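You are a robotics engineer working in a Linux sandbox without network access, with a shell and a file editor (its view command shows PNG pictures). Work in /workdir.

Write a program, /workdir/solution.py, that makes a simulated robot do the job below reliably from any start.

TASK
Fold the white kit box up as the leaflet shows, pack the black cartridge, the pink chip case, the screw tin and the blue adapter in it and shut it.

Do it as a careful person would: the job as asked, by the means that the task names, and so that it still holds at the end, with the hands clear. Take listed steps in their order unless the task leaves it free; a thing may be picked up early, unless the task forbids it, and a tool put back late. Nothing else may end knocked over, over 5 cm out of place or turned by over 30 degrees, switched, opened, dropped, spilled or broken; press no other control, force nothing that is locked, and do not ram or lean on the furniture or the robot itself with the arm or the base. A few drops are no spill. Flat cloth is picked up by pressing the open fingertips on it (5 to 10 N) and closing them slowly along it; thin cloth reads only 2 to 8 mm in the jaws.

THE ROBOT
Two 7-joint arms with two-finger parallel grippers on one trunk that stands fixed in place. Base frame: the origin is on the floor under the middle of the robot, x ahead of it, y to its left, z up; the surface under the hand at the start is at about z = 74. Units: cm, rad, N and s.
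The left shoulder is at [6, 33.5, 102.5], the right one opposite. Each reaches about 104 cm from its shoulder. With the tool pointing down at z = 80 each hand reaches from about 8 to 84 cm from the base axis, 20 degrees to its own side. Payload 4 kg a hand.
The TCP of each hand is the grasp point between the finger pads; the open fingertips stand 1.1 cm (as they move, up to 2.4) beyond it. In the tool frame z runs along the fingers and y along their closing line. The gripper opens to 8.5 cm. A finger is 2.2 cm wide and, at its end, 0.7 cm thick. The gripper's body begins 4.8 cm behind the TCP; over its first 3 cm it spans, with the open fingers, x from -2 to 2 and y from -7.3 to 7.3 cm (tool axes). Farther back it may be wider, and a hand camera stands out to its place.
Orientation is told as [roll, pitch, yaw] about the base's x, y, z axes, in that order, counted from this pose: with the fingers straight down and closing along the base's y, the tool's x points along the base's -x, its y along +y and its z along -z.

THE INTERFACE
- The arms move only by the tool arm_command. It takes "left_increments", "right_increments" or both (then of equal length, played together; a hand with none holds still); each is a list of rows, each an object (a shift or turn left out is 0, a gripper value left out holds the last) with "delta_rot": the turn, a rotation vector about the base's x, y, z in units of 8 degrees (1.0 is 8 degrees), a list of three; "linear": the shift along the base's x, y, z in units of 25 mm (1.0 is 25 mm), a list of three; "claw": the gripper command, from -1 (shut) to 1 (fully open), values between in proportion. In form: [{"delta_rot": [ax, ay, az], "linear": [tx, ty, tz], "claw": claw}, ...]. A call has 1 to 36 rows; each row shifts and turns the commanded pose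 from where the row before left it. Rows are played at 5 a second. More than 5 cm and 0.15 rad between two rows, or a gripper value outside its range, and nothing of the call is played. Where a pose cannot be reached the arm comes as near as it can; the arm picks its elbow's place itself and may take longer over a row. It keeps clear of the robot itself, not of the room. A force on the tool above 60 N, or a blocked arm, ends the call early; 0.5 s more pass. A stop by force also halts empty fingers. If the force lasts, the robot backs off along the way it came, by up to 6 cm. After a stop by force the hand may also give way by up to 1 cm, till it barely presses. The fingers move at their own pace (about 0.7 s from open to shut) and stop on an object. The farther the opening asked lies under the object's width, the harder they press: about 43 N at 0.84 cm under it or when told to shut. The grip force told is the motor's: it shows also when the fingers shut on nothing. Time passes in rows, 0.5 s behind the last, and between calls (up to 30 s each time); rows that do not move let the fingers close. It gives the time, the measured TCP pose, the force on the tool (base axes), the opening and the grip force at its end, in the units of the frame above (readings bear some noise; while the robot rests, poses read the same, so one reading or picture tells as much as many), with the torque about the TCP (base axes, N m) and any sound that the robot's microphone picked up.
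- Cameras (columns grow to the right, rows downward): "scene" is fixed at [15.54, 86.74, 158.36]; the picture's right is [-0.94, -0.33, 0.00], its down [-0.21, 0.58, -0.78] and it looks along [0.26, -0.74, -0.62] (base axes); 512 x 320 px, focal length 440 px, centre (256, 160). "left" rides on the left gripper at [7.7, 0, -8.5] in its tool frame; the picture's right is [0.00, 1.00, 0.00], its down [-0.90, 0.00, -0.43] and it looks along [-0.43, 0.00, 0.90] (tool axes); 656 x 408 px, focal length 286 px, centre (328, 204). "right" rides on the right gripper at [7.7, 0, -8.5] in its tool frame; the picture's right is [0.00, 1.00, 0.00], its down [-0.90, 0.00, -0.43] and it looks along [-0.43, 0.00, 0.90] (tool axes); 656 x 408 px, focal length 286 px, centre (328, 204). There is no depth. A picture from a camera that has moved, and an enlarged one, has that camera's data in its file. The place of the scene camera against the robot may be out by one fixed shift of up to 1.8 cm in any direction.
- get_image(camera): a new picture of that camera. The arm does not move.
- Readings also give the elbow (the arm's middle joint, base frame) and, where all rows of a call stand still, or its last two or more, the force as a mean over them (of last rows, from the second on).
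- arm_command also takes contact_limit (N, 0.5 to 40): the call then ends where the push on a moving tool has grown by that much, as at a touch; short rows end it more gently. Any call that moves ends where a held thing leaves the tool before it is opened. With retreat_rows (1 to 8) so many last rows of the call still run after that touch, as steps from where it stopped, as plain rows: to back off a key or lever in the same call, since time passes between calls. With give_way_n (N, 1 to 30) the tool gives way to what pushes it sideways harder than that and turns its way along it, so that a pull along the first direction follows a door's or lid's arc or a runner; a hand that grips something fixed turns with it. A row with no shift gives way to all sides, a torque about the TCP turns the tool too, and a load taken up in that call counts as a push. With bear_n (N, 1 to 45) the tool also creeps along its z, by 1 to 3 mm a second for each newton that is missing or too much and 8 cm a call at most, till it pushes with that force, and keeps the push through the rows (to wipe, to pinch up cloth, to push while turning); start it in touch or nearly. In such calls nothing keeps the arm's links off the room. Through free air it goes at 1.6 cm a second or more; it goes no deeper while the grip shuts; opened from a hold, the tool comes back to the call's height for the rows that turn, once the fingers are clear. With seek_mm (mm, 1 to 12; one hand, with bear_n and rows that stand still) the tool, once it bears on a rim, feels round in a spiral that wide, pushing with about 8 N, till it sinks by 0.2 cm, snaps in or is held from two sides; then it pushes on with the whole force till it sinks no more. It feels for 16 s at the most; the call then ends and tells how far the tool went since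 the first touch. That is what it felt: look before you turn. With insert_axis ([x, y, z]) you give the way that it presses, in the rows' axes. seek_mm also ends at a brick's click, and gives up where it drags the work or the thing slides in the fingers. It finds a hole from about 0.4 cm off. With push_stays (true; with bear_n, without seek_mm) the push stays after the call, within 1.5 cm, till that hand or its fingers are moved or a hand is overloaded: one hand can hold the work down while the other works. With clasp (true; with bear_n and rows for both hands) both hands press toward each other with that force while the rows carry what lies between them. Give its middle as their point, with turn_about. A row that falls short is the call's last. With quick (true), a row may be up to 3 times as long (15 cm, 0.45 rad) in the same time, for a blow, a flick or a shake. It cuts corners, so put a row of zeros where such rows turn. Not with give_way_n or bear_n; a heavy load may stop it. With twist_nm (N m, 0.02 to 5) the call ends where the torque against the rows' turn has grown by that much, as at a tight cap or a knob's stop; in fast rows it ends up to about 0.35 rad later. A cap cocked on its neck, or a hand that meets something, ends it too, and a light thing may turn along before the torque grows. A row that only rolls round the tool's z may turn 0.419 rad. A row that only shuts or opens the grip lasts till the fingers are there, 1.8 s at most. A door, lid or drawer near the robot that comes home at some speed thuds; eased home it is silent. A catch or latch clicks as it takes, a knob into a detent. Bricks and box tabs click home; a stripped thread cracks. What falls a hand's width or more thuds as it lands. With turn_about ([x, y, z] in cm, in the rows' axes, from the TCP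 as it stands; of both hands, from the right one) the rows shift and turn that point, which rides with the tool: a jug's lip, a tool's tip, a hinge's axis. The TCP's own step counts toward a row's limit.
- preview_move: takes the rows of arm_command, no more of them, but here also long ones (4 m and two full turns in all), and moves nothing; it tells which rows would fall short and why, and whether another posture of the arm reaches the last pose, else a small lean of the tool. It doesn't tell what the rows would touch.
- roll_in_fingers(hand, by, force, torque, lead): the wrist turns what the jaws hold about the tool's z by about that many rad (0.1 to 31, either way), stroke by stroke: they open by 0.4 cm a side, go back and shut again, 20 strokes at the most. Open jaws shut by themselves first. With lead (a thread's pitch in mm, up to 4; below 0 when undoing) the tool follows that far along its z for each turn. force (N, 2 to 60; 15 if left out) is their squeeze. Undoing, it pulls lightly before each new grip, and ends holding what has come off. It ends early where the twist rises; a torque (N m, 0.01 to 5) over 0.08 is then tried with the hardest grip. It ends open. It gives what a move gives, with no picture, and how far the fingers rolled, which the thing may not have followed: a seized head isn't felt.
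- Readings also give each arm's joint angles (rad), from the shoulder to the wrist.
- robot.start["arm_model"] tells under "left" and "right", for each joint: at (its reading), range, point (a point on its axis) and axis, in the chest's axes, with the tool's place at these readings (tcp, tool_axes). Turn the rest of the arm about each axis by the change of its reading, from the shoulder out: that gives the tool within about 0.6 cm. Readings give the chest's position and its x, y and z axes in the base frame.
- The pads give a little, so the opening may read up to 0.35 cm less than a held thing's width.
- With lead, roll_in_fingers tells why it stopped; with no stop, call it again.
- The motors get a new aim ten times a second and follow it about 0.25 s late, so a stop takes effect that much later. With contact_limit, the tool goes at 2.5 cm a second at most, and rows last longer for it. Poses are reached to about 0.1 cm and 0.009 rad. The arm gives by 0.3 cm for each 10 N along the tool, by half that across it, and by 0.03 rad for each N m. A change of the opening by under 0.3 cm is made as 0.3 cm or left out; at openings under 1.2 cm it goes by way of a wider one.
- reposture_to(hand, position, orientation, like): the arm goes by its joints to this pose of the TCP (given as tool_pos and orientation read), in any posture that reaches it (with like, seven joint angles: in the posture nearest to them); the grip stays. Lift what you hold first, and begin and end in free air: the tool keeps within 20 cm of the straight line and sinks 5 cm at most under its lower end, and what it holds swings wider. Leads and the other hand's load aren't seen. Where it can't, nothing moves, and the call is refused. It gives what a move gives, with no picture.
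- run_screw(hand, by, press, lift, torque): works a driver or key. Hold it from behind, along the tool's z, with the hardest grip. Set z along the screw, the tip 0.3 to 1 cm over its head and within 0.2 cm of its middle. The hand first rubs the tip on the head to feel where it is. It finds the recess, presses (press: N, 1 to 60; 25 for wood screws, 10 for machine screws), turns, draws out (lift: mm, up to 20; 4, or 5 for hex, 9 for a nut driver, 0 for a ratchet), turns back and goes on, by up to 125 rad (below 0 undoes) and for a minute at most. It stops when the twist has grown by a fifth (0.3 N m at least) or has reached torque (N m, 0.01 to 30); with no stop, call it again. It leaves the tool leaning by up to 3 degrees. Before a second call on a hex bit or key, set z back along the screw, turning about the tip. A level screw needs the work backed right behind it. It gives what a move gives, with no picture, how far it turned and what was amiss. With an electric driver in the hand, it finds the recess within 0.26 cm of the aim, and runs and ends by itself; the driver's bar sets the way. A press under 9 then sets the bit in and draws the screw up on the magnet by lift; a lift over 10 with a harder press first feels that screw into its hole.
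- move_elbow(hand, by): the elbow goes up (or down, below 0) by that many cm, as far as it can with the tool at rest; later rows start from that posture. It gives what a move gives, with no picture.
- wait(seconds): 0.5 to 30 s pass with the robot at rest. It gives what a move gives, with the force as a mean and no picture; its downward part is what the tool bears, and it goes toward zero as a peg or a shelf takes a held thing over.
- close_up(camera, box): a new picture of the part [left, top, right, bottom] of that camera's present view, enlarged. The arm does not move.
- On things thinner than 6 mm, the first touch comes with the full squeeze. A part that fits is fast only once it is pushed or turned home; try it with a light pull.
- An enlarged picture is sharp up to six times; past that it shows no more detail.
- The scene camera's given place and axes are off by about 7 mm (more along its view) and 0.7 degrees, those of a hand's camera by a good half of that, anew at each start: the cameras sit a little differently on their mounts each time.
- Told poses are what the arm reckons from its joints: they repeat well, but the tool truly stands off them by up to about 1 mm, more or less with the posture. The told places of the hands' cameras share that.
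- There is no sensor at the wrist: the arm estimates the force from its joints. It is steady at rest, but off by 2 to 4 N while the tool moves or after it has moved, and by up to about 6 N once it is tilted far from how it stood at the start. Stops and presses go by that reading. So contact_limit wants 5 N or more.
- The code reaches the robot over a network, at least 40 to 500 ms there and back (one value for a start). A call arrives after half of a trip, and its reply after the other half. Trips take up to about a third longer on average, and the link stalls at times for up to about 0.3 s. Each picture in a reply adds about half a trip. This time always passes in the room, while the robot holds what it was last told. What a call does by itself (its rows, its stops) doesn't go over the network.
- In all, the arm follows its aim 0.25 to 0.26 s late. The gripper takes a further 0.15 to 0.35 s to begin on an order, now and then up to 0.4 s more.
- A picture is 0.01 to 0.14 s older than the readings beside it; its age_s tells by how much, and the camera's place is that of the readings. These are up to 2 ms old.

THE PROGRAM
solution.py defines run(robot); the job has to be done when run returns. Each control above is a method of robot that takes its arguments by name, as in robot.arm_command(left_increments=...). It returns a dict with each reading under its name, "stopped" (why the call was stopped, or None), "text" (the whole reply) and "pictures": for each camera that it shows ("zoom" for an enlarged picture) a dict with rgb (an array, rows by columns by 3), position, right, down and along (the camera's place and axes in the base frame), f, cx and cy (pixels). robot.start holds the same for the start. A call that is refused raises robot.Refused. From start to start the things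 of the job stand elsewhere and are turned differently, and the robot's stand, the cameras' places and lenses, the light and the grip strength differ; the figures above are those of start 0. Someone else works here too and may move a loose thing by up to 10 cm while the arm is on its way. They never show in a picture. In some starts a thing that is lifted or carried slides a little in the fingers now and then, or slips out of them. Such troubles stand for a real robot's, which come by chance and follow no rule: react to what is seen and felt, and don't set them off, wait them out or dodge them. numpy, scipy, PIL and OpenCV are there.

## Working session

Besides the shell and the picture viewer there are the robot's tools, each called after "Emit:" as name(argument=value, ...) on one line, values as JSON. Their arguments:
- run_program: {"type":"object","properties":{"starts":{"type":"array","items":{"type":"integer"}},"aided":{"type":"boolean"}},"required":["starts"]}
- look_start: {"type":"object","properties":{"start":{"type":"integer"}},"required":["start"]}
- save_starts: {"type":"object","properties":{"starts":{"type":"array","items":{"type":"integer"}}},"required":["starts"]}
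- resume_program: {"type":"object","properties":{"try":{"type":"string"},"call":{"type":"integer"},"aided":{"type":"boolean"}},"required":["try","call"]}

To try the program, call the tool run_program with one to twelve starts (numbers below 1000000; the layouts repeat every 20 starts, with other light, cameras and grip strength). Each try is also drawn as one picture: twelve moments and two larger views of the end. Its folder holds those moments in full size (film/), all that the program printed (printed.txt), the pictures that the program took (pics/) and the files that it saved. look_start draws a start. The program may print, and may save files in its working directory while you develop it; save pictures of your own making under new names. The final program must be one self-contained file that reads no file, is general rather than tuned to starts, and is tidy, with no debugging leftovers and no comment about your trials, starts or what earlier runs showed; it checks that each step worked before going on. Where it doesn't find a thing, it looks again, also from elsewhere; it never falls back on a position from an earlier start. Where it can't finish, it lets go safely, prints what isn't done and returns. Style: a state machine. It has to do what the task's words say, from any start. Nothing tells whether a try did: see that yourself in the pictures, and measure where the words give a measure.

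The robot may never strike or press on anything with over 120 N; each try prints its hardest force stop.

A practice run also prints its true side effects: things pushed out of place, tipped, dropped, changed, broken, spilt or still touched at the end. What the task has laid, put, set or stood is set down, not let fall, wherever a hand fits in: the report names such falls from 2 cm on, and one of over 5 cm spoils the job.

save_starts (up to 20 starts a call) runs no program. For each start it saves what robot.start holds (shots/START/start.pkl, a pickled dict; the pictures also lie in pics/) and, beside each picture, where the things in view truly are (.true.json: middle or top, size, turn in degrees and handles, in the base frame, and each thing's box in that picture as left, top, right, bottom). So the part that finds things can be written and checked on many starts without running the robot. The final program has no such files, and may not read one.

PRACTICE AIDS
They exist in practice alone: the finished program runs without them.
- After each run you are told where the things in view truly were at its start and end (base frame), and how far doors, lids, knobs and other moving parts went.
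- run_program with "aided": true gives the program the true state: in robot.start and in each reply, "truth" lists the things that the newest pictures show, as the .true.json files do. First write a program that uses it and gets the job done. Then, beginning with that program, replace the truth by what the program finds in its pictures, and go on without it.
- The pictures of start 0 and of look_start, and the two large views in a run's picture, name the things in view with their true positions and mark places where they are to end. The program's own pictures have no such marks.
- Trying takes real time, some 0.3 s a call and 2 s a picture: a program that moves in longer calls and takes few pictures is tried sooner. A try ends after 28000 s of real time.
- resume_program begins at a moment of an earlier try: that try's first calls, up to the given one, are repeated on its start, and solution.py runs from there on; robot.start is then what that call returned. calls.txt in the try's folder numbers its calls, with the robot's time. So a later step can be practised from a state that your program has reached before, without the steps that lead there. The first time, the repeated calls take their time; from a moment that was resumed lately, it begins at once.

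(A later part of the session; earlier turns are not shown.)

Emit:
run_program(starts=[80,81,82,83,84,85,86,87,88,89])

```text
start 80: the program ran to its end; ended at 813 s after 370 calls; force stops 0; side effects: none; picture: runs/072_start80/film.png
truly, at the start (base frame, cm): white kit box middle [43.8, -5.9, 74.1], turned -100.0 degrees; black cartridge middle [61.0, 23.0, 74.9], turned -94.0 degrees; white kit box inside top [43.9, -5.9, 74.3], turned -100.0 degrees; pink chip case middle [54.3, 14.2, 75.0], turned -179.0 degrees; screw tin middle [54.4, -28.2, 75.0], turned 50.0 degrees; blue adapter middle [40.5, -24.5, 74.8], turned -69.0 degrees; white kit box left side middle [45.7, 4.8, 74.1], turned to 0.0 degrees (shut 90.0, open 0.0); white kit box left back ear middle [55.0, 3.1, 74.1], turned to 0.0 degrees (shut 90.0, open 0.0); joystick cover middle [49.5, -48.0, 76.3], turned -88.0 degrees; white kit box right back ear middle [51.3, -18.2, 74.1], turned to 0.0 degrees (shut 90.0, open 0.0); fire button middle [37.5, -44.5, 75.4], turned -90.0 degrees; white kit box right side middle [41.9, -16.6, 74.1], turned to 0.0 degrees (shut 90.0, open 0.0); white kit box left front ear middle [36.0, 6.4, 74.1], turned to -0.0 degrees (shut 90.0, open 0.0); nylon spacer middle [56.1, 41.7, 74.7], turned -90.0 degrees; white kit box right lid wing middle [60.7, -18.9, 74.1], turned to 0.0 degrees (shut 90.0, open 0.0); white kit box right front ear middle [32.3, -14.8, 74.1], turned to -0.0 degrees (shut 90.0, open 0.0)
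truly, at the end (base frame, cm): white kit box inside top [39.3, -1.6, 74.3], turned -114.0 degrees; white kit box wall top middle [32.7, 1.4, 78.5], turned to 86.9 degrees (shut 90.0, open 0.0); white kit box front wall middle [32.4, 1.5, 76.3], turned to 89.3 degrees (shut 90.0, open 0.0); white kit box inner wall middle [33.0, 1.2, 76.4], turned to 92.2 degrees (shut 90.0, open 0.0); white kit box lid flap middle [33.4, 1.1, 76.3], turned to 85.9 degrees (shut 90.0, open 0.0); white kit box lid middle [39.7, -1.8, 78.2], turned to 93.9 degrees (shut 90.0, open 0.0); white kit box back wall middle [46.0, -4.6, 76.3], turned to 88.0 degrees (shut 90.0, open 0.0); white kit box right lid wing middle [36.2, -9.1, 76.6], turned to 93.6 degrees (shut 90.0, open 0.0); white kit box left lid wing middle [42.9, 5.6, 76.6], turned to 94.6 degrees (shut 90.0, open 0.0); white kit box right side middle [35.6, -9.5, 76.3], turned to 89.4 degrees (shut 90.0, open 0.0); white kit box left side middle [42.7, 6.3, 76.3], turned to 89.4 degrees (shut 90.0, open 0.0); leaflet middle [87.5, -1.7, 87.3], turned -91.0 degrees; joystick cover middle [49.5, -48.0, 76.3], turned -88.0 degrees; fire button middle [37.5, -44.5, 75.4], turned -90.0 degrees
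truly, parts that move: white kit box left side turns from 90 (shut) to 0 (open) degrees: 0 at the start, 0 to 145.8 on the way, 89.4 at the end; white kit box left back ear turns from 90 (shut) to 0 (open) degrees: 0 at the start, -26.9 to 148.1 on the way, 89.4 at the end; white kit box right back ear turns from 90 (shut) to 0 (open) degrees: 0 at the start, -26.1 to 146.2 on the way, 89.4 at the end; white kit box right side turns from 90 (shut) to 0 (open) degrees: 0 at the start, 0 to 145.5 on the way, 89.4 at the end; white kit box left front ear turns from 90 (shut) to 0 (open) degrees: -0 at the start, -27 to 148 on the way, 89.5 at the end; white kit box right lid wing turns from 90 (shut) to 0 (open) degrees: 0 at the start, 0 to 164.6 on the way, 93.6 at the end; white kit box right front ear turns from 90 (shut) to 0 (open) degrees: -0 at the start, -26.2 to 145.2 on the way, 89.5 at the end; white kit box front wall turns from 90 (shut) to 0 (open) degrees: -0 at the start, -0.1 to 90.7 on the way, 89.3 at the end
The box is folded, packed and shut.

start 81: the program ran to its end; ended at 733 s after 376 calls; force stops 0; side effects: none; picture: runs/072_start81/film.png
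truly, at the start (base frame, cm): white kit box middle [48.1, 2.3, 74.1], turned -125.0 degrees; black cartridge middle [74.3, 20.2, 74.9], turned 146.0 degrees; white kit box inside top [48.2, 2.2, 74.3], turned -125.0 degrees; pink chip case middle [52.9, 23.6, 75.0], turned -84.0 degrees; screw tin middle [49.2, -18.5, 75.0], turned 178.0 degrees; blue adapter middle [41.7, -22.3, 74.8], turned -99.0 degrees; fire button middle [42.5, -34.5, 75.4], turned -90.0 degrees; joystick cover middle [54.5, -38.0, 76.3], turned -88.0 degrees; white kit box right lid wing middle [58.0, -16.5, 74.1], turned to 0.0 degrees (shut 90.0, open 0.0); white kit box right back ear middle [49.8, -12.0, 74.1], turned to 0.0 degrees (shut 90.0, open 0.0); white kit box left front ear middle [46.2, 16.7, 74.1], turned to -0.0 degrees (shut 90.0, open 0.0); white kit box left side middle [54.2, 11.2, 74.1], turned to 0.0 degrees (shut 90.0, open 0.0); fire button middle [42.5, -40.9, 75.4], turned -90.0 degrees; white kit box right side middle [41.9, -6.6, 74.1], turned to 0.0 degrees (shut 90.0, open 0.0); white kit box lid middle [63.4, -8.3, 74.1], turned to 0.0 degrees (shut 90.0, open 0.0); white kit box front wall middle [40.2, 7.7, 74.1], turned to -0.0 degrees (shut 90.0, open 0.0)
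truly, at the end (base frame, cm): white kit box inside top [46.7, 17.5, 74.3], turned -146.0 degrees; white kit box wall top middle [42.6, 23.6, 78.5], turned to 86.9 degrees (shut 90.0, open 0.0); white kit box front wall middle [42.4, 23.8, 76.3], turned to 89.3 degrees (shut 90.0, open 0.0); white kit box inner wall middle [42.8, 23.2, 76.4], turned to 92.1 degrees (shut 90.0, open 0.0); white kit box lid flap middle [43.0, 23.0, 76.2], turned to 88.1 degrees (shut 90.0, open 0.0); white kit box lid middle [46.9, 17.3, 78.2], turned to 92.1 degrees (shut 90.0, open 0.0); white kit box back wall middle [50.8, 11.5, 76.3], turned to 90.0 degrees (shut 90.0, open 0.0); white kit box right lid wing middle [40.0, 12.9, 76.6], turned to 91.7 degrees (shut 90.0, open 0.0); white kit box left lid wing middle [53.4, 21.9, 76.6], turned to 96.6 degrees (shut 90.0, open 0.0); white kit box right side middle [39.4, 12.8, 76.3], turned to 89.3 degrees (shut 90.0, open 0.0); white kit box left side middle [53.8, 22.5, 76.3], turned to 89.3 degrees (shut 90.0, open 0.0); leaflet middle [93.5, -6.3, 87.3], turned -100.0 degrees; joystick cover middle [54.5, -38.0, 76.3], turned -88.0 degrees
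truly, parts that move: white kit box right lid wing turns from 90 (shut) to 0 (open) degrees: 0 at the start, -0.1 to 161.8 on the way, 91.7 at the end; white kit box right back ear turns from 90 (shut) to 0 (open) degrees: 0 at the start, -27 to 145.8 on the way, 89.5 at the end; white kit box left front ear turns from 90 (shut) to 0 (open) degrees: -0 at the start, -19.7 to 144.3 on the way, 89.5 at the end; white kit box left side turns from 90 (shut) to 0 (open) degrees: 0 at the start, 0 to 143.2 on the way, 89.3 at the end; white kit box right side turns from 90 (shut) to 0 (open) degrees: 0 at the start, 0 to 145.8 on the way, 89.3 at the end; white kit box lid turns from 90 (shut) to 0 (open) degrees: 0 at the start, -0.7 to 92.1 on the way, 92.1 at the end; white kit box front wall turns from 90 (shut) to 0 (open) degrees: -0 at the start, -0.1 to 90.7 on the way, 89.3 at the end; white kit box inner wall turns from 90 (shut) to 0 (open) degrees: 0 at the start, -0.2 to 108.2 on the way, 92.1 at the end
The box is folded, packed and shut.

start 82: the program ran to its end; ended at 740 s after 368 calls; force stops 0; side effects: none; picture: runs/072_start82/film.png
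truly, at the start (base frame, cm): white kit box middle [40.0, 1.7, 74.1], turned -70.0 degrees; black cartridge middle [42.4, 26.7, 74.9], turned -58.0 degrees; white kit box inside top [40.1, 1.8, 74.3], turned -70.0 degrees; pink chip case middle [55.2, 27.5, 75.0], turned -51.0 degrees; screw tin middle [43.1, -23.8, 75.0], turned 172.0 degrees; blue adapter middle [32.4, -21.6, 74.8], turned 5.0 degrees; white kit box left lid wing middle [54.5, 17.3, 74.1], turned to 0.0 degrees (shut 90.0, open 0.0); white kit box left back ear middle [45.3, 15.1, 74.1], turned to 0.0 degrees (shut 90.0, open 0.0); white kit box lid middle [57.5, 8.0, 74.1], turned to 0.0 degrees (shut 90.0, open 0.0); white kit box back wall middle [49.0, 4.9, 74.1], turned to -0.0 degrees (shut 90.0, open 0.0); white kit box left side middle [36.3, 11.9, 74.1], turned to 0.0 degrees (shut 90.0, open 0.0); white kit box lid flap middle [65.6, 10.9, 74.1], turned to 0.0 degrees (shut 90.0, open 0.0); white kit box right back ear middle [52.6, -5.3, 74.1], turned to 0.0 degrees (shut 90.0, open 0.0); white kit box right side middle [43.6, -8.5, 74.1], turned to 0.0 degrees (shut 90.0, open 0.0); white kit box right lid wing middle [61.1, -1.2, 74.1], turned to 0.0 degrees (shut 90.0, open 0.0); white kit box right front ear middle [34.4, -11.8, 74.1], turned to -0.0 degrees (shut 90.0, open 0.0)
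truly, at the end (base frame, cm): white kit box inside top [41.1, 1.9, 74.3], turned -63.0 degrees; white kit box wall top middle [34.6, -1.3, 78.5], turned to 87.0 degrees (shut 90.0, open 0.0); white kit box front wall middle [34.3, -1.5, 76.3], turned to 89.3 degrees (shut 90.0, open 0.0); white kit box inner wall middle [34.9, -1.1, 76.4], turned to 92.0 degrees (shut 90.0, open 0.0); white kit box lid flap middle [35.3, -1.0, 76.3], turned to 86.8 degrees (shut 90.0, open 0.0); white kit box lid middle [41.5, 2.1, 78.2], turned to 93.1 degrees (shut 90.0, open 0.0); white kit box back wall middle [47.6, 5.2, 76.3], turned to 88.7 degrees (shut 90.0, open 0.0); white kit box left lid wing middle [37.7, 9.3, 76.6], turned to 94.2 degrees (shut 90.0, open 0.0); white kit box right lid wing middle [44.9, -5.2, 76.6], turned to 94.2 degrees (shut 90.0, open 0.0); white kit box left side middle [37.1, 9.6, 76.3], turned to 89.3 degrees (shut 90.0, open 0.0); white kit box right side middle [44.8, -5.9, 76.3], turned to 89.3 degrees (shut 90.0, open 0.0); leaflet middle [84.6, -8.6, 87.3], turned -90.0 degrees; fire button middle [32.5, -34.5, 75.4], turned -90.0 degrees; joystick cover middle [44.5, -38.0, 76.3], turned -88.0 degrees; fire button middle [32.5, -40.9, 75.4], turned -90.0 degrees
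truly, parts that move: white kit box left lid wing turns from 90 (shut) to 0 (open) degrees: 0 at the start, 0 to 166 on the way, 94.2 at the end; white kit box left back ear turns from 90 (shut) to 0 (open) degrees: 0 at the start, -28.4 to 144.5 on the way, 89.4 at the end; white kit box lid turns from 90 (shut) to 0 (open) degrees: 0 at the start, -0.1 to 93.1 on the way, 93.1 at the end; white kit box back wall turns from 90 (shut) to 0 (open) degrees: -0 at the start, -0.1 to 90.6 on the way, 88.7 at the end; white kit box left side turns from 90 (shut) to 0 (open) degrees: 0 at the start, 0 to 146.8 on the way, 89.3 at the end; white kit box lid flap turns from 90 (shut) to 0 (open) degrees: 0 at the start, 0 to 103.1 on the way, 86.8 at the end; white kit box right back ear turns from 90 (shut) to 0 (open) degrees: 0 at the start, -24.8 to 146.9 on the way, 89.4 at the end; white kit box right side turns from 90 (shut) to 0 (open) degrees: 0 at the start, 0 to 145.1 on the way, 89.3 at the end
The box is folded, packed and shut.

start 83: the program ran to its end; ended at 791 s after 364 calls; force stops 0; side effects: none; picture: runs/072_start83/film.png
truly, at the start (base frame, cm): white kit box middle [46.3, -1.2, 74.1], turned -84.0 degrees; black cartridge middle [62.5, 24.1, 74.9], turned 18.0 degrees; white kit box inside top [46.4, -1.2, 74.3], turned -84.0 degrees; pink chip case middle [46.8, 18.5, 75.0], turned -139.0 degrees; screw tin middle [61.7, -18.1, 75.0], turned -139.0 degrees; blue adapter middle [38.3, -22.3, 74.8], turned -29.0 degrees; white kit box left back ear middle [54.5, 10.5, 74.1], turned to 0.0 degrees (shut 90.0, open 0.0); white kit box left side middle [45.0, 9.5, 74.1], turned to 0.0 degrees (shut 90.0, open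 0.0); white kit box left lid wing middle [63.9, 10.7, 74.1], turned to 0.0 degrees (shut 90.0, open 0.0); white kit box back wall middle [55.8, -0.2, 74.1], turned to -0.0 degrees (shut 90.0, open 0.0); white kit box left front ear middle [35.3, 8.4, 74.1], turned to -0.0 degrees (shut 90.0, open 0.0); white kit box lid middle [64.8, 0.9, 74.1], turned to 0.0 degrees (shut 90.0, open 0.0); white kit box right side middle [47.5, -12.0, 74.1], turned to 0.0 degrees (shut 90.0, open 0.0); white kit box right front ear middle [37.8, -13.1, 74.1], turned to -0.0 degrees (shut 90.0, open 0.0); white kit box front wall middle [36.7, -2.3, 74.1], turned to -0.0 degrees (shut 90.0, open 0.0); white kit box right back ear middle [56.9, -10.9, 74.1], turned to 0.0 degrees (shut 90.0, open 0.0)
truly, at the end (base frame, cm): white kit box inside top [46.0, -15.5, 74.3], turned -27.0 degrees; white kit box wall top middle [42.7, -22.0, 78.5], turned to 86.8 degrees (shut 90.0, open 0.0); white kit box front wall middle [42.5, -22.3, 76.3], turned to 89.3 degrees (shut 90.0, open 0.0); white kit box inner wall middle [42.9, -21.7, 76.4], turned to 92.2 degrees (shut 90.0, open 0.0); white kit box lid flap middle [43.0, -21.4, 76.2], turned to 87.6 degrees (shut 90.0, open 0.0); white kit box lid middle [46.2, -15.2, 78.2], turned to 92.5 degrees (shut 90.0, open 0.0); white kit box back wall middle [49.3, -9.1, 76.3], turned to 89.8 degrees (shut 90.0, open 0.0); white kit box left lid wing middle [38.8, -11.7, 76.5], turned to 92.7 degrees (shut 90.0, open 0.0); white kit box right lid wing middle [53.3, -19.1, 76.5], turned to 91.8 degrees (shut 90.0, open 0.0); white kit box left side middle [38.2, -11.7, 76.3], turned to 89.3 degrees (shut 90.0, open 0.0); white kit box right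 side middle [53.6, -19.6, 76.3], turned to 89.3 degrees (shut 90.0, open 0.0); fire button middle [37.5, -39.5, 75.4], turned -90.0 degrees; joystick cover middle [49.5, -43.0, 76.3], turned -88.0 degrees; leaflet middle [88.6, 6.8, 87.3], turned -81.0 degrees
truly, parts that move: white kit box left back ear turns from 90 (shut) to 0 (open) degrees: 0 at the start, -27.2 to 142.7 on the way, 89.5 at the end; white kit box left side turns from 90 (shut) to 0 (open) degrees: 0 at the start, 0 to 145.9 on the way, 89.3 at the end; white kit box left lid wing turns from 90 (shut) to 0 (open) degrees: 0 at the start, 0 to 163.7 on the way, 92.7 at the end; white kit box back wall turns from 90 (shut) to 0 (open) degrees: -0 at the start, -0.2 to 90.7 on the way, 89.8 at the end; white kit box left front ear turns from 90 (shut) to 0 (open) degrees: -0 at the start, -27.2 to 145.9 on the way, 89.5 at the end; white kit box lid turns from 90 (shut) to 0 (open) degrees: 0 at the start, 0 to 92.5 on the way, 92.5 at the end; white kit box right side turns from 90 (shut) to 0 (open) degrees: 0 at the start, 0 to 145.9 on the way, 89.3 at the end; white kit box right front ear turns from 90 (shut) to 0 (open) degrees: -0 at the start, -27.1 to 147 on the way, 89.5 at the end
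The box is folded, packed and shut.

start 84: the program ran to its end; ended at 731 s after 369 calls; force stops 0; side effects: none; picture: runs/072_start84/film.png
truly, at the start (base frame, cm): white kit box middle [44.4, 4.5, 74.1], turned -88.0 degrees; black cartridge middle [71.3, 33.9, 74.9], turned 173.0 degrees; white kit box inside top [44.6, 4.5, 74.3], turned -88.0 degrees; pink chip case middle [64.7, 25.0, 75.0], turned -37.0 degrees; screw tin middle [61.4, -12.4, 75.0], turned -100.0 degrees; blue adapter middle [40.3, -19.3, 74.8], turned -72.0 degrees; white kit box right back ear middle [54.3, -6.0, 74.1], turned to 0.0 degrees (shut 90.0, open 0.0); white kit box right side middle [44.8, -6.3, 74.1], turned to 0.0 degrees (shut 90.0, open 0.0); white kit box right lid wing middle [63.6, -4.7, 74.1], turned to 0.0 degrees (shut 90.0, open 0.0); white kit box back wall middle [54.0, 4.8, 74.1], turned to -0.0 degrees (shut 90.0, open 0.0); joystick cover middle [49.5, -33.0, 76.3], turned -88.0 degrees; white kit box left back ear middle [53.6, 15.6, 74.1], turned to 0.0 degrees (shut 90.0, open 0.0); white kit box right front ear middle [35.0, -6.6, 74.1], turned to -0.0 degrees (shut 90.0, open 0.0); white kit box left side middle [44.1, 15.3, 74.1], turned to 0.0 degrees (shut 90.0, open 0.0); white kit box lid middle [63.0, 5.1, 74.1], turned to 0.0 degrees (shut 90.0, open 0.0); fire button middle [37.5, -29.5, 75.4], turned -90.0 degrees
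truly, at the end (base frame, cm): white kit box middle [39.1, 3.0, 74.1], turned -68.0 degrees; white kit box inside top [39.3, 3.0, 74.3], turned -68.0 degrees; white kit box wall top middle [32.6, 0.3, 78.5], turned to 86.7 degrees (shut 90.0, open 0.0); white kit box front wall middle [32.3, 0.1, 76.3], turned to 89.3 degrees (shut 90.0, open 0.0); white kit box inner wall middle [32.9, 0.4, 76.4], turned to 92.3 degrees (shut 90.0, open 0.0); white kit box lid flap middle [33.3, 0.6, 76.3], turned to 86.9 degrees (shut 90.0, open 0.0); white kit box lid middle [39.7, 3.2, 78.3], turned to 93.0 degrees (shut 90.0, open 0.0); white kit box back wall middle [46.0, 5.8, 76.3], turned to 88.6 degrees (shut 90.0, open 0.0); white kit box right lid wing middle [42.6, -4.4, 76.6], turned to 93.2 degrees (shut 90.0, open 0.0); white kit box left lid wing middle [36.4, 10.6, 76.6], turned to 94.0 degrees (shut 90.0, open 0.0); white kit box right side middle [42.5, -5.0, 76.3], turned to 89.3 degrees (shut 90.0, open 0.0); white kit box left side middle [35.8, 11.0, 76.3], turned to 89.3 degrees (shut 90.0, open 0.0); leaflet middle [86.4, 3.8, 87.3], turned -96.0 degrees; fire button middle [37.5, -29.5, 75.4], turned -90.0 degrees; fire button middle [37.5, -35.9, 75.4], turned -90.0 degrees; joystick cover middle [49.5, -33.0, 76.3], turned -88.0 degrees
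truly, parts that move: white kit box right back ear turns from 90 (shut) to 0 (open) degrees: 0 at the start, -27.9 to 146.1 on the way, 89.4 at the end; white kit box right side turns from 90 (shut) to 0 (open) degrees: 0 at the start, 0 to 146.5 on the way, 89.3 at the end; white kit box right lid wing turns from 90 (shut) to 0 (open) degrees: 0 at the start, 0 to 164.9 on the way, 93.2 at the end; white kit box back wall turns from 90 (shut) to 0 (open) degrees: -0 at the start, -0.1 to 90.6 on the way, 88.6 at the end; white kit box left back ear turns from 90 (shut) to 0 (open) degrees: 0 at the start, -27.9 to 144 on the way, 89.4 at the end; white kit box right front ear turns from 90 (shut) to 0 (open) degrees: -0 at the start, -27.9 to 148.7 on the way, 89.5 at the end; white kit box left side turns from 90 (shut) to 0 (open) degrees: 0 at the start, 0 to 146.1 on the way, 89.3 at the end; white kit box lid turns from 90 (shut) to 0 (open) degrees: 0 at the start, -0.6 to 93 on the way, 93 at the end
The box is folded, packed and shut.

start 85: the program ran to its end; ended at 699 s after 365 calls; force stops 0; side effects: none; picture: runs/072_start85/film.png
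truly, at the start (base frame, cm): white kit box middle [42.6, -6.8, 74.1], turned -79.0 degrees; black cartridge middle [38.6, 26.4, 74.9], turned -78.0 degrees; white kit box inside top [42.8, -6.8, 74.3], turned -79.0 degrees; pink chip case middle [54.4, 14.9, 75.0], turned 83.0 degrees; screw tin middle [51.4, -25.5, 75.0], turned 44.0 degrees; blue adapter middle [44.1, -25.9, 74.8], turned 17.0 degrees; white kit box left back ear middle [49.8, 5.6, 74.1], turned to 0.0 degrees (shut 90.0, open 0.0); white kit box left lid wing middle [59.2, 6.5, 74.1], turned to 0.0 degrees (shut 90.0, open 0.0); white kit box right side middle [44.7, -17.4, 74.1], turned to 0.0 degrees (shut 90.0, open 0.0); white kit box right front ear middle [35.1, -19.3, 74.1], turned to -0.0 degrees (shut 90.0, open 0.0); white kit box left side middle [40.5, 3.8, 74.1], turned to 0.0 degrees (shut 90.0, open 0.0); white kit box right back ear middle [54.0, -15.5, 74.1], turned to 0.0 degrees (shut 90.0, open 0.0); white kit box front wall middle [33.2, -8.7, 74.1], turned to -0.0 degrees (shut 90.0, open 0.0); white kit box wall top middle [30.8, -9.1, 74.1], turned to -0.0 degrees (shut 90.0, open 0.0); white kit box inner wall middle [28.4, -9.6, 74.1], turned to 0.0 degrees (shut 90.0, open 0.0); white kit box back wall middle [52.0, -4.9, 74.1], turned to -0.0 degrees (shut 90.0, open 0.0)
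truly, at the end (base frame, cm): white kit box inside top [41.9, -0.7, 74.3], turned -116.0 degrees; white kit box wall top middle [35.4, 2.4, 78.5], turned to 87.2 degrees (shut 90.0, open 0.0); white kit box lid flap middle [36.1, 2.1, 76.5], turned to 87.9 degrees (shut 90.0, open 0.0); white kit box front wall middle [35.1, 2.6, 76.3], turned to 89.3 degrees (shut 90.0, open 0.0); white kit box inner wall middle [35.7, 2.3, 76.4], turned to 91.8 degrees (shut 90.0, open 0.0); white kit box lid middle [42.3, -0.9, 78.3], turned to 92.0 degrees (shut 90.0, open 0.0); white kit box back wall middle [48.5, -3.9, 76.3], turned to 89.1 degrees (shut 90.0, open 0.0); white kit box right lid wing middle [38.5, -8.1, 76.7], turned to 93.7 degrees (shut 90.0, open 0.0); white kit box right side middle [38.0, -8.5, 76.3], turned to 89.2 degrees (shut 90.0, open 0.0); white kit box left lid wing middle [45.6, 6.5, 76.7], turned to 93.5 degrees (shut 90.0, open 0.0); white kit box left side middle [45.6, 7.1, 76.3], turned to 89.2 degrees (shut 90.0, open 0.0); leaflet middle [89.2, 6.3, 87.3], turned -93.0 degrees; joystick cover middle [49.5, -43.0, 76.3], turned -88.0 degrees; fire button middle [37.5, -39.5, 75.4], turned -90.0 degrees
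truly, parts that move: white kit box left back ear turns from 90 (shut) to 0 (open) degrees: 0 at the start, -28.4 to 143.1 on the way, 89.5 at the end; white kit box left lid wing turns from 90 (shut) to 0 (open) degrees: 0 at the start, 0 to 165.3 on the way, 93.5 at the end; white kit box right side turns from 90 (shut) to 0 (open) degrees: 0 at the start, 0 to 146.6 on the way, 89.2 at the end; white kit box right front ear turns from 90 (shut) to 0 (open) degrees: -0 at the start, -27.9 to 146.1 on the way, 89.5 at the end; white kit box left side turns from 90 (shut) to 0 (open) degrees: 0 at the start, -0.1 to 146.8 on the way, 89.2 at the end; white kit box right back ear turns from 90 (shut) to 0 (open) degrees: 0 at the start, -27.9 to 146.8 on the way, 89.5 at the end; white kit box front wall turns from 90 (shut) to 0 (open) degrees: -0 at the start, -0.1 to 90.7 on the way, 89.3 at the end; white kit box wall top turns from 90 (shut) to 0 (open) degrees: -0 at the start, -0 to 98.6 on the way, 87.2 at the end
The box is folded, packed and shut.

start 86: the program ran to its end; ended at 797 s after 374 calls; force stops 0; side effects: none; picture: runs/072_start86/film.png
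truly, at the start (base frame, cm): white kit box middle [41.1, 6.1, 74.2], turned 16.0 degrees; black cartridge middle [61.6, 12.4, 74.9], turned 52.0 degrees; white kit box inside top [41.1, 6.3, 74.3], turned 16.0 degrees; pink chip case middle [57.3, 26.7, 75.0], turned 61.0 degrees; screw tin middle [68.5, -22.0, 75.0], turned -26.0 degrees; blue adapter middle [51.5, -30.3, 74.8], turned 10.0 degrees; white kit box right back ear middle [48.9, 18.2, 74.2], turned to 0.0 degrees (shut 90.0, open 0.0); white kit box right lid wing middle [45.4, 27.0, 74.1], turned to 0.0 degrees (shut 90.0, open 0.0); white kit box right side middle [51.5, 9.1, 74.2], turned to -0.0 degrees (shut 90.0, open 0.0); white kit box back wall middle [38.5, 15.3, 74.2], turned to -0.1 degrees (shut 90.0, open 0.0); white kit box lid middle [36.1, 24.0, 74.1], turned to 0.1 degrees (shut 90.0, open 0.0); joystick cover middle [49.5, -43.0, 76.3], turned -88.0 degrees; white kit box inner wall middle [45.1, -7.8, 74.2], turned to 0.0 degrees (shut 90.0, open 0.0); fire button middle [37.5, -39.5, 75.4], turned -90.0 degrees; white kit box right front ear middle [54.2, -0.4, 74.2], turned to -0.0 degrees (shut 90.0, open 0.0); white kit box wall top middle [44.4, -5.5, 74.2], turned to 0.0 degrees (shut 90.0, open 0.0)
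truly, at the end (base frame, cm): white kit box inside top [42.6, 5.2, 74.3], turned 16.0 degrees; white kit box wall top middle [44.6, -1.8, 78.5], turned to 86.7 degrees (shut 90.0, open 0.0); white kit box front wall middle [44.7, -2.1, 76.3], turned to 89.3 degrees (shut 90.0, open 0.0); white kit box inner wall middle [44.5, -1.4, 76.4], turned to 92.3 degrees (shut 90.0, open 0.0); white kit box lid flap middle [44.4, -1.0, 76.2], turned to 87.3 degrees (shut 90.0, open 0.0); white kit box lid middle [42.5, 5.6, 78.2], turned to 92.8 degrees (shut 90.0, open 0.0); white kit box back wall middle [40.6, 12.2, 76.3], turned to 89.3 degrees (shut 90.0, open 0.0); white kit box left lid wing middle [34.8, 3.2, 76.6], turned to 95.7 degrees (shut 90.0, open 0.0); white kit box right lid wing middle [50.3, 7.6, 76.6], turned to 94.4 degrees (shut 90.0, open 0.0); white kit box left side middle [34.3, 2.7, 76.3], turned to 89.3 degrees (shut 90.0, open 0.0); white kit box right side middle [51.0, 7.5, 76.3], turned to 89.3 degrees (shut 90.0, open 0.0); joystick cover middle [49.5, -43.0, 76.3], turned -88.0 degrees; leaflet middle [87.5, -10.3, 87.3], turned -84.0 degrees; blue rig board middle [63.3, 52.0, 75.1], turned -92.0 degrees
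truly, parts that move: white kit box right back ear turns from 90 (shut) to 0 (open) degrees: 0 at the start, -15.9 to 149.7 on the way, 89.5 at the end; white kit box right lid wing turns from 90 (shut) to 0 (open) degrees: 0 at the start, 0 to 166.3 on the way, 94.4 at the end; white kit box right side turns from 90 (shut) to 0 (open) degrees: -0 at the start, -0 to 141.8 on the way, 89.3 at the end; white kit box back wall turns from 90 (shut) to 0 (open) degrees: -0.1 at the start, -0.1 to 91 on the way, 89.3 at the end; white kit box lid turns from 90 (shut) to 0 (open) degrees: 0.1 at the start, -0.1 to 92.8 on the way, 92.8 at the end; white kit box inner wall turns from 90 (shut) to 0 (open) degrees: 0 at the start, -0.4 to 104.8 on the way, 92.3 at the end; white kit box right front ear turns from 90 (shut) to 0 (open) degrees: -0 at the start, -15.9 to 149.9 on the way, 89.5 at the end; white kit box wall top turns from 90 (shut) to 0 (open) degrees: 0 at the start, 0 to 98.4 on the way, 86.7 at the end
fold a wing: the edge of the blank slips off the finger
The box is folded, packed and shut.

start 87: the program ran to its end; ended at 893 s after 376 calls; force stops 0; side effects: none; picture: runs/072_start87/film.png
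truly, at the start (base frame, cm): white kit box middle [53.7, -4.5, 74.1], turned -90.0 degrees; black cartridge middle [60.9, 31.5, 74.9], turned 87.0 degrees; white kit box inside top [53.9, -4.5, 74.3], turned -90.0 degrees; pink chip case middle [83.2, 9.2, 75.0], turned -11.0 degrees; screw tin middle [58.4, -27.1, 75.0], turned -31.0 degrees; blue adapter middle [44.6, -25.2, 74.8], turned -136.0 degrees; joystick cover middle [59.5, -43.0, 76.3], turned -88.0 degrees; fire button middle [47.5, -39.5, 75.4], turned -90.0 degrees; white kit box right side middle [53.7, -15.3, 74.1], turned to 0.0 degrees (shut 90.0, open 0.0); white kit box left side middle [53.8, 6.3, 74.1], turned to 0.0 degrees (shut 90.0, open 0.0); white kit box right back ear middle [63.2, -15.4, 74.1], turned to 0.0 degrees (shut 90.0, open 0.0); white kit box left front ear middle [44.0, 6.3, 74.1], turned to -0.0 degrees (shut 90.0, open 0.0); fire button middle [47.5, -45.9, 75.4], turned -90.0 degrees; white kit box right front ear middle [43.9, -15.3, 74.1], turned to -0.0 degrees (shut 90.0, open 0.0); white kit box left back ear middle [63.3, 6.2, 74.1], turned to 0.0 degrees (shut 90.0, open 0.0); white kit box right lid wing middle [72.6, -14.4, 74.1], turned to 0.0 degrees (shut 90.0, open 0.0)
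truly, at the end (base frame, cm): white kit box inside top [47.9, 15.8, 74.3], turned -160.0 degrees; white kit box wall top middle [45.4, 22.6, 78.5], turned to 86.3 degrees (shut 90.0, open 0.0); white kit box inner wall middle [45.5, 22.3, 76.4], turned to 92.7 degrees (shut 90.0, open 0.0); white kit box front wall middle [45.3, 23.0, 76.3], turned to 89.3 degrees (shut 90.0, open 0.0); white kit box lid flap middle [45.6, 21.9, 76.3], turned to 87.3 degrees (shut 90.0, open 0.0); white kit box lid middle [48.0, 15.4, 78.2], turned to 92.7 degrees (shut 90.0, open 0.0); white kit box back wall middle [50.3, 9.0, 76.3], turned to 89.2 degrees (shut 90.0, open 0.0); white kit box left lid wing middle [55.6, 18.4, 76.6], turned to 93.0 degrees (shut 90.0, open 0.0); white kit box right lid wing middle [40.3, 12.9, 76.6], turned to 92.6 degrees (shut 90.0, open 0.0); white kit box left side middle [56.0, 18.9, 76.3], turned to 89.4 degrees (shut 90.0, open 0.0); white kit box right side middle [39.7, 13.0, 76.3], turned to 89.3 degrees (shut 90.0, open 0.0); fire button middle [47.5, -39.5, 75.4], turned -90.0 degrees
truly, parts that move: white kit box right side turns from 90 (shut) to 0 (open) degrees: 0 at the start, 0 to 145.1 on the way, 89.3 at the end; white kit box left side turns from 90 (shut) to 0 (open) degrees: 0 at the start, 0 to 145.3 on the way, 89.4 at the end; white kit box right back ear turns from 90 (shut) to 0 (open) degrees: 0 at the start, -25 to 144.7 on the way, 89.5 at the end; white kit box left front ear turns from 90 (shut) to 0 (open) degrees: -0 at the start, -25.5 to 147.4 on the way, 89.5 at the end; white kit box right front ear turns from 90 (shut) to 0 (open) degrees: -0 at the start, -25.1 to 145.4 on the way, 89.5 at the end;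 white kit box left back ear turns from 90 (shut) to 0 (open) degrees: 0 at the start, -25.5 to 148.1 on the way, 89.5 at the end; white kit box right lid wing turns from 90 (shut) to 0 (open) degrees: 0 at the start, 0 to 163.1 on the way, 92.6 at the end; white kit box inner wall turns from 90 (shut) to 0 (open) degrees: 0 at the start, 0 to 103.4 on the way, 92.7 at the end
The box is folded, packed and shut.

start 88: the program ran to its end; ended at 835 s after 378 calls; force stops 0; side effects: none; picture: runs/072_start88/film.png
truly, at the start (base frame, cm): white kit box middle [53.7, -8.6, 74.1], turned -110.0 degrees; black cartridge middle [52.4, 17.5, 74.9], turned -164.0 degrees; white kit box inside top [53.8, -8.6, 74.3], turned -110.0 degrees; pink chip case middle [72.5, 21.5, 75.0], turned -19.0 degrees; screw tin middle [62.7, -30.8, 75.0], turned -146.0 degrees; blue adapter middle [46.8, -35.5, 74.8], turned 154.0 degrees; fire button middle [47.5, -44.5, 75.4], turned -90.0 degrees; white kit box right back ear middle [58.8, -22.0, 74.1], turned to 0.0 degrees (shut 90.0, open 0.0); joystick cover middle [59.5, -48.0, 76.3], turned -88.0 degrees; white kit box right side middle [49.9, -18.7, 74.1], turned to 0.0 degrees (shut 90.0, open 0.0); white kit box right lid wing middle [68.0, -24.3, 74.1], turned to 0.0 degrees (shut 90.0, open 0.0); white kit box left front ear middle [48.2, 5.0, 74.1], turned to -0.0 degrees (shut 90.0, open 0.0); fire button middle [47.5, -50.9, 75.4], turned -90.0 degrees; white kit box left side middle [57.4, 1.6, 74.1], turned to 0.0 degrees (shut 90.0, open 0.0); white kit box right front ear middle [40.7, -15.3, 74.1], turned to -0.0 degrees (shut 90.0, open 0.0); white kit box back wall middle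 [62.6, -11.9, 74.1], turned to -0.0 degrees (shut 90.0, open 0.0)
truly, at the end (base frame, cm): white kit box inside top [46.6, -16.4, 74.3], turned -21.0 degrees; white kit box wall top middle [44.0, -23.2, 78.5], turned to 84.6 degrees (shut 90.0, open 0.0); white kit box inner wall middle [44.1, -22.9, 76.4], turned to 94.4 degrees (shut 90.0, open 0.0); white kit box front wall middle [43.9, -23.5, 76.3], turned to 89.3 degrees (shut 90.0, open 0.0); white kit box lid middle [46.8, -16.1, 78.2], turned to 92.2 degrees (shut 90.0, open 0.0); white kit box lid flap middle [44.2, -22.5, 76.2], turned to 88.0 degrees (shut 90.0, open 0.0); white kit box left lid wing middle [39.1, -13.4, 76.6], turned to 92.3 degrees (shut 90.0, open 0.0); white kit box back wall middle [49.3, -9.7, 76.3], turned to 89.8 degrees (shut 90.0, open 0.0); white kit box right lid wing middle [54.2, -19.3, 76.6], turned to 93.3 degrees (shut 90.0, open 0.0); white kit box left side middle [38.5, -13.4, 76.3], turned to 89.3 degrees (shut 90.0, open 0.0); white kit box right side middle [54.6, -19.8, 76.3], turned to 89.3 degrees (shut 90.0, open 0.0); fire button middle [47.5, -44.5, 75.4], turned -90.0 degrees; fire button middle [47.5, -50.9, 75.4], turned -90.0 degrees; joystick cover middle [59.5, -48.0, 76.3], turned -88.0 degrees; joystick ball middle [45.5, -57.5, 75.6], turned -90.0 degrees
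truly, parts that move: white kit box right back ear turns from 90 (shut) to 0 (open) degrees: 0 at the start, -27.3 to 144.5 on the way, 89.5 at the end; white kit box right side turns from 90 (shut) to 0 (open) degrees: 0 at the start, 0 to 145.9 on the way, 89.3 at the end; white kit box right lid wing turns from 90 (shut) to 0 (open) degrees: 0 at the start, 0 to 164.4 on the way, 93.3 at the end; white kit box left front ear turns from 90 (shut) to 0 (open) degrees: -0 at the start, -25 to 147.1 on the way, 89.5 at the end; white kit box left side turns from 90 (shut) to 0 (open) degrees: 0 at the start, 0 to 145.1 on the way, 89.3 at the end; white kit box right front ear turns from 90 (shut) to 0 (open) degrees: -0 at the start, -27.3 to 146.6 on the way, 89.5 at the end; white kit box back wall turns from 90 (shut) to 0 (open) degrees: -0 at the start, -0.1 to 90.7 on the way, 89.8 at the end; white kit box wall top turns from 90 (shut) to 0 (open) degrees: -0 at the start, -0 to 98.5 on the way, 84.6 at the end
The box is folded, packed and shut.

start 89: the program ran to its end; ended at 742 s after 384 calls; force stops 0; side effects: none; picture: runs/072_start89/film.png
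truly, at the start (base frame, cm): white kit box middle [37.9, -13.0, 74.1], turned -102.0 degrees; black cartridge middle [34.7, 15.0, 74.9], turned -150.0 degrees; white kit box inside top [38.0, -13.1, 74.3], turned -102.0 degrees; pink chip case middle [55.5, 3.3, 75.0], turned -135.0 degrees; screw tin middle [51.9, -35.4, 75.0], turned -144.0 degrees; blue adapter middle [29.5, -32.4, 74.8], turned 1.0 degrees; white kit box left side middle [40.2, -2.5, 74.1], turned to 0.0 degrees (shut 90.0, open 0.0); white kit box left back ear middle [49.5, -4.5, 74.1], turned to 0.0 degrees (shut 90.0, open 0.0); white kit box left front ear middle [30.6, -0.4, 74.1], turned to -0.0 degrees (shut 90.0, open 0.0); joystick cover middle [44.5, -48.0, 76.3], turned -88.0 degrees; white kit box left lid wing middle [58.4, -7.5, 74.1], turned to 0.0 degrees (shut 90.0, open 0.0); white kit box back wall middle [47.2, -15.1, 74.1], turned to -0.0 degrees (shut 90.0, open 0.0); fire button middle [32.5, -44.5, 75.4], turned -90.0 degrees; white kit box front wall middle [28.5, -11.0, 74.1], turned to -0.0 degrees (shut 90.0, open 0.0); fire button middle [32.5, -50.9, 75.4], turned -90.0 degrees; white kit box lid middle [56.1, -17.0, 74.1], turned to 0.0 degrees (shut 90.0, open 0.0)
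truly, at the end (base frame, cm): white kit box inside top [37.4, -3.9, 74.3], turned -118.0 degrees; white kit box wall top middle [31.0, -0.5, 78.5], turned to 86.6 degrees (shut 90.0, open 0.0); white kit box front wall middle [30.7, -0.4, 76.3], turned to 89.3 degrees (shut 90.0, open 0.0); white kit box inner wall middle [31.3, -0.7, 76.4], turned to 92.4 degrees (shut 90.0, open 0.0); white kit box lid flap middle [31.7, -0.9, 76.2], turned to 86.2 degrees (shut 90.0, open 0.0); white kit box lid middle [37.8, -4.1, 78.2], turned to 93.7 degrees (shut 90.0, open 0.0); white kit box back wall middle [43.9, -7.3, 76.3], turned to 88.4 degrees (shut 90.0, open 0.0); white kit box right lid wing middle [33.9, -11.1, 76.6], turned to 95.1 degrees (shut 90.0, open 0.0); white kit box left lid wing middle [41.4, 3.1, 76.6], turned to 94.7 degrees (shut 90.0, open 0.0); white kit box right side middle [33.3, -11.5, 76.3], turned to 89.4 degrees (shut 90.0, open 0.0); white kit box left side middle [41.3, 3.9, 76.3], turned to 89.4 degrees (shut 90.0, open 0.0); leaflet middle [86.7, -17.6, 87.3], turned -94.0 degrees; joystick cover middle [44.5, -48.0, 76.3], turned -88.0 degrees; fire button middle [32.5, -44.5, 75.4], turned -90.0 degrees
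truly, parts that move: white kit box left side turns from 90 (shut) to 0 (open) degrees: 0 at the start, 0 to 146.5 on the way, 89.4 at the end; white kit box left back ear turns from 90 (shut) to 0 (open) degrees: 0 at the start, -27.9 to 143.3 on the way, 89.4 at the end; white kit box left front ear turns from 90 (shut) to 0 (open) degrees: -0 at the start, -27.9 to 147.8 on the way, 89.5 at the end; white kit box left lid wing turns from 90 (shut) to 0 (open) degrees: 0 at the start, 0 to 167.6 on the way, 94.7 at the end; white kit box back wall turns from 90 (shut) to 0 (open) degrees: -0 at the start, -0.1 to 90.6 on the way, 88.4 at the end; white kit box front wall turns from 90 (shut) to 0 (open) degrees: -0 at the start, -0.1 to 90.7 on the way, 89.3 at the end; white kit box lid turns from 90 (shut) to 0 (open) degrees: 0 at the start, 0 to 93.7 on the way, 93.7 at the end; white kit box right side turns from 90 (shut) to 0 (open) degrees: 0 at the start, 0 to 146.5 on the way, 89.4 at the end
The box is folded, packed and shut.
```

```bash
cd /workdir; ls runs/072_start80 runs/072_start80/film; ls runs/072_start80/pics | tail -30; tail -45 runs/072_start80/calls.txt | cut -c1-150
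```

```text
runs/072_start80:
calls.txt
film
film.png
pics
printed.txt
solution.py

runs/072_start80/film:
00_0s.png
01_37s.png
02_65s.png
03_102s.png
04_136s.png
05_176s.png
06_227s.png
07_292s.png
08_382s.png
09_534s.png
10_675s.png
11_813s.png
379_right.json
379_right.png
381_left.json
381_left.png
382_right.json
382_right.png
387_left.json
387_left.png
388_right.json
388_right.png
391_left.json
391_left.png
392_right.json
392_right.png
396_left.json
396_left.png
397_right.json
397_right.png
404_left.json
404_left.png
405_right.json
405_right.png
409_left.json
409_left.png
410_right.json
410_right.png
416_left.json
416_left.png
417_right.json
417_right.png
326 721.3 s get_image
327 723.8 s arm_command
328 725.6 s arm_command
329 726.0 s get_image
330 729.0 s arm_command
331 731.2 s arm_command
332 731.6 s get_image
333 732.1 s get_image
334 732.9 s get_image
335 735.9 s arm_command
336 736.3 s get_image
337 736.8 s get_image
338 740.6 s arm_command
339 742.5 s arm_command
340 744.0 s arm_command
341 746.2 s arm_command
342 746.5 s get_image
343 747.0 s get_image
344 755.8 s arm_command
345 756.1 s get_image
346 756.6 s get_image
347 759.5 s arm_command
348 762.1 s arm_command
349 764.5 s arm_command
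350 764.9 s get_image
351 765.4 s get_image
352 767.8 s arm_command
353 771.2 s arm_command
354 772.9 s arm_command
355 774.9 s arm_command
356 777.5 s arm_command
357 779.2 s arm_command
358 779.5 s get_image
359 780.1 s get_image
360 784.7 s arm_command
361 786.4 s arm_command
362 791.6 s arm_command
363 791.9 s get_image
364 792.5 s get_image
365 799.7 s arm_command
366 803.3 s arm_command
367 809.1 s arm_command
368 811.8 s arm_command
369 812.1 s get_image
370 812.6 s get_image
```

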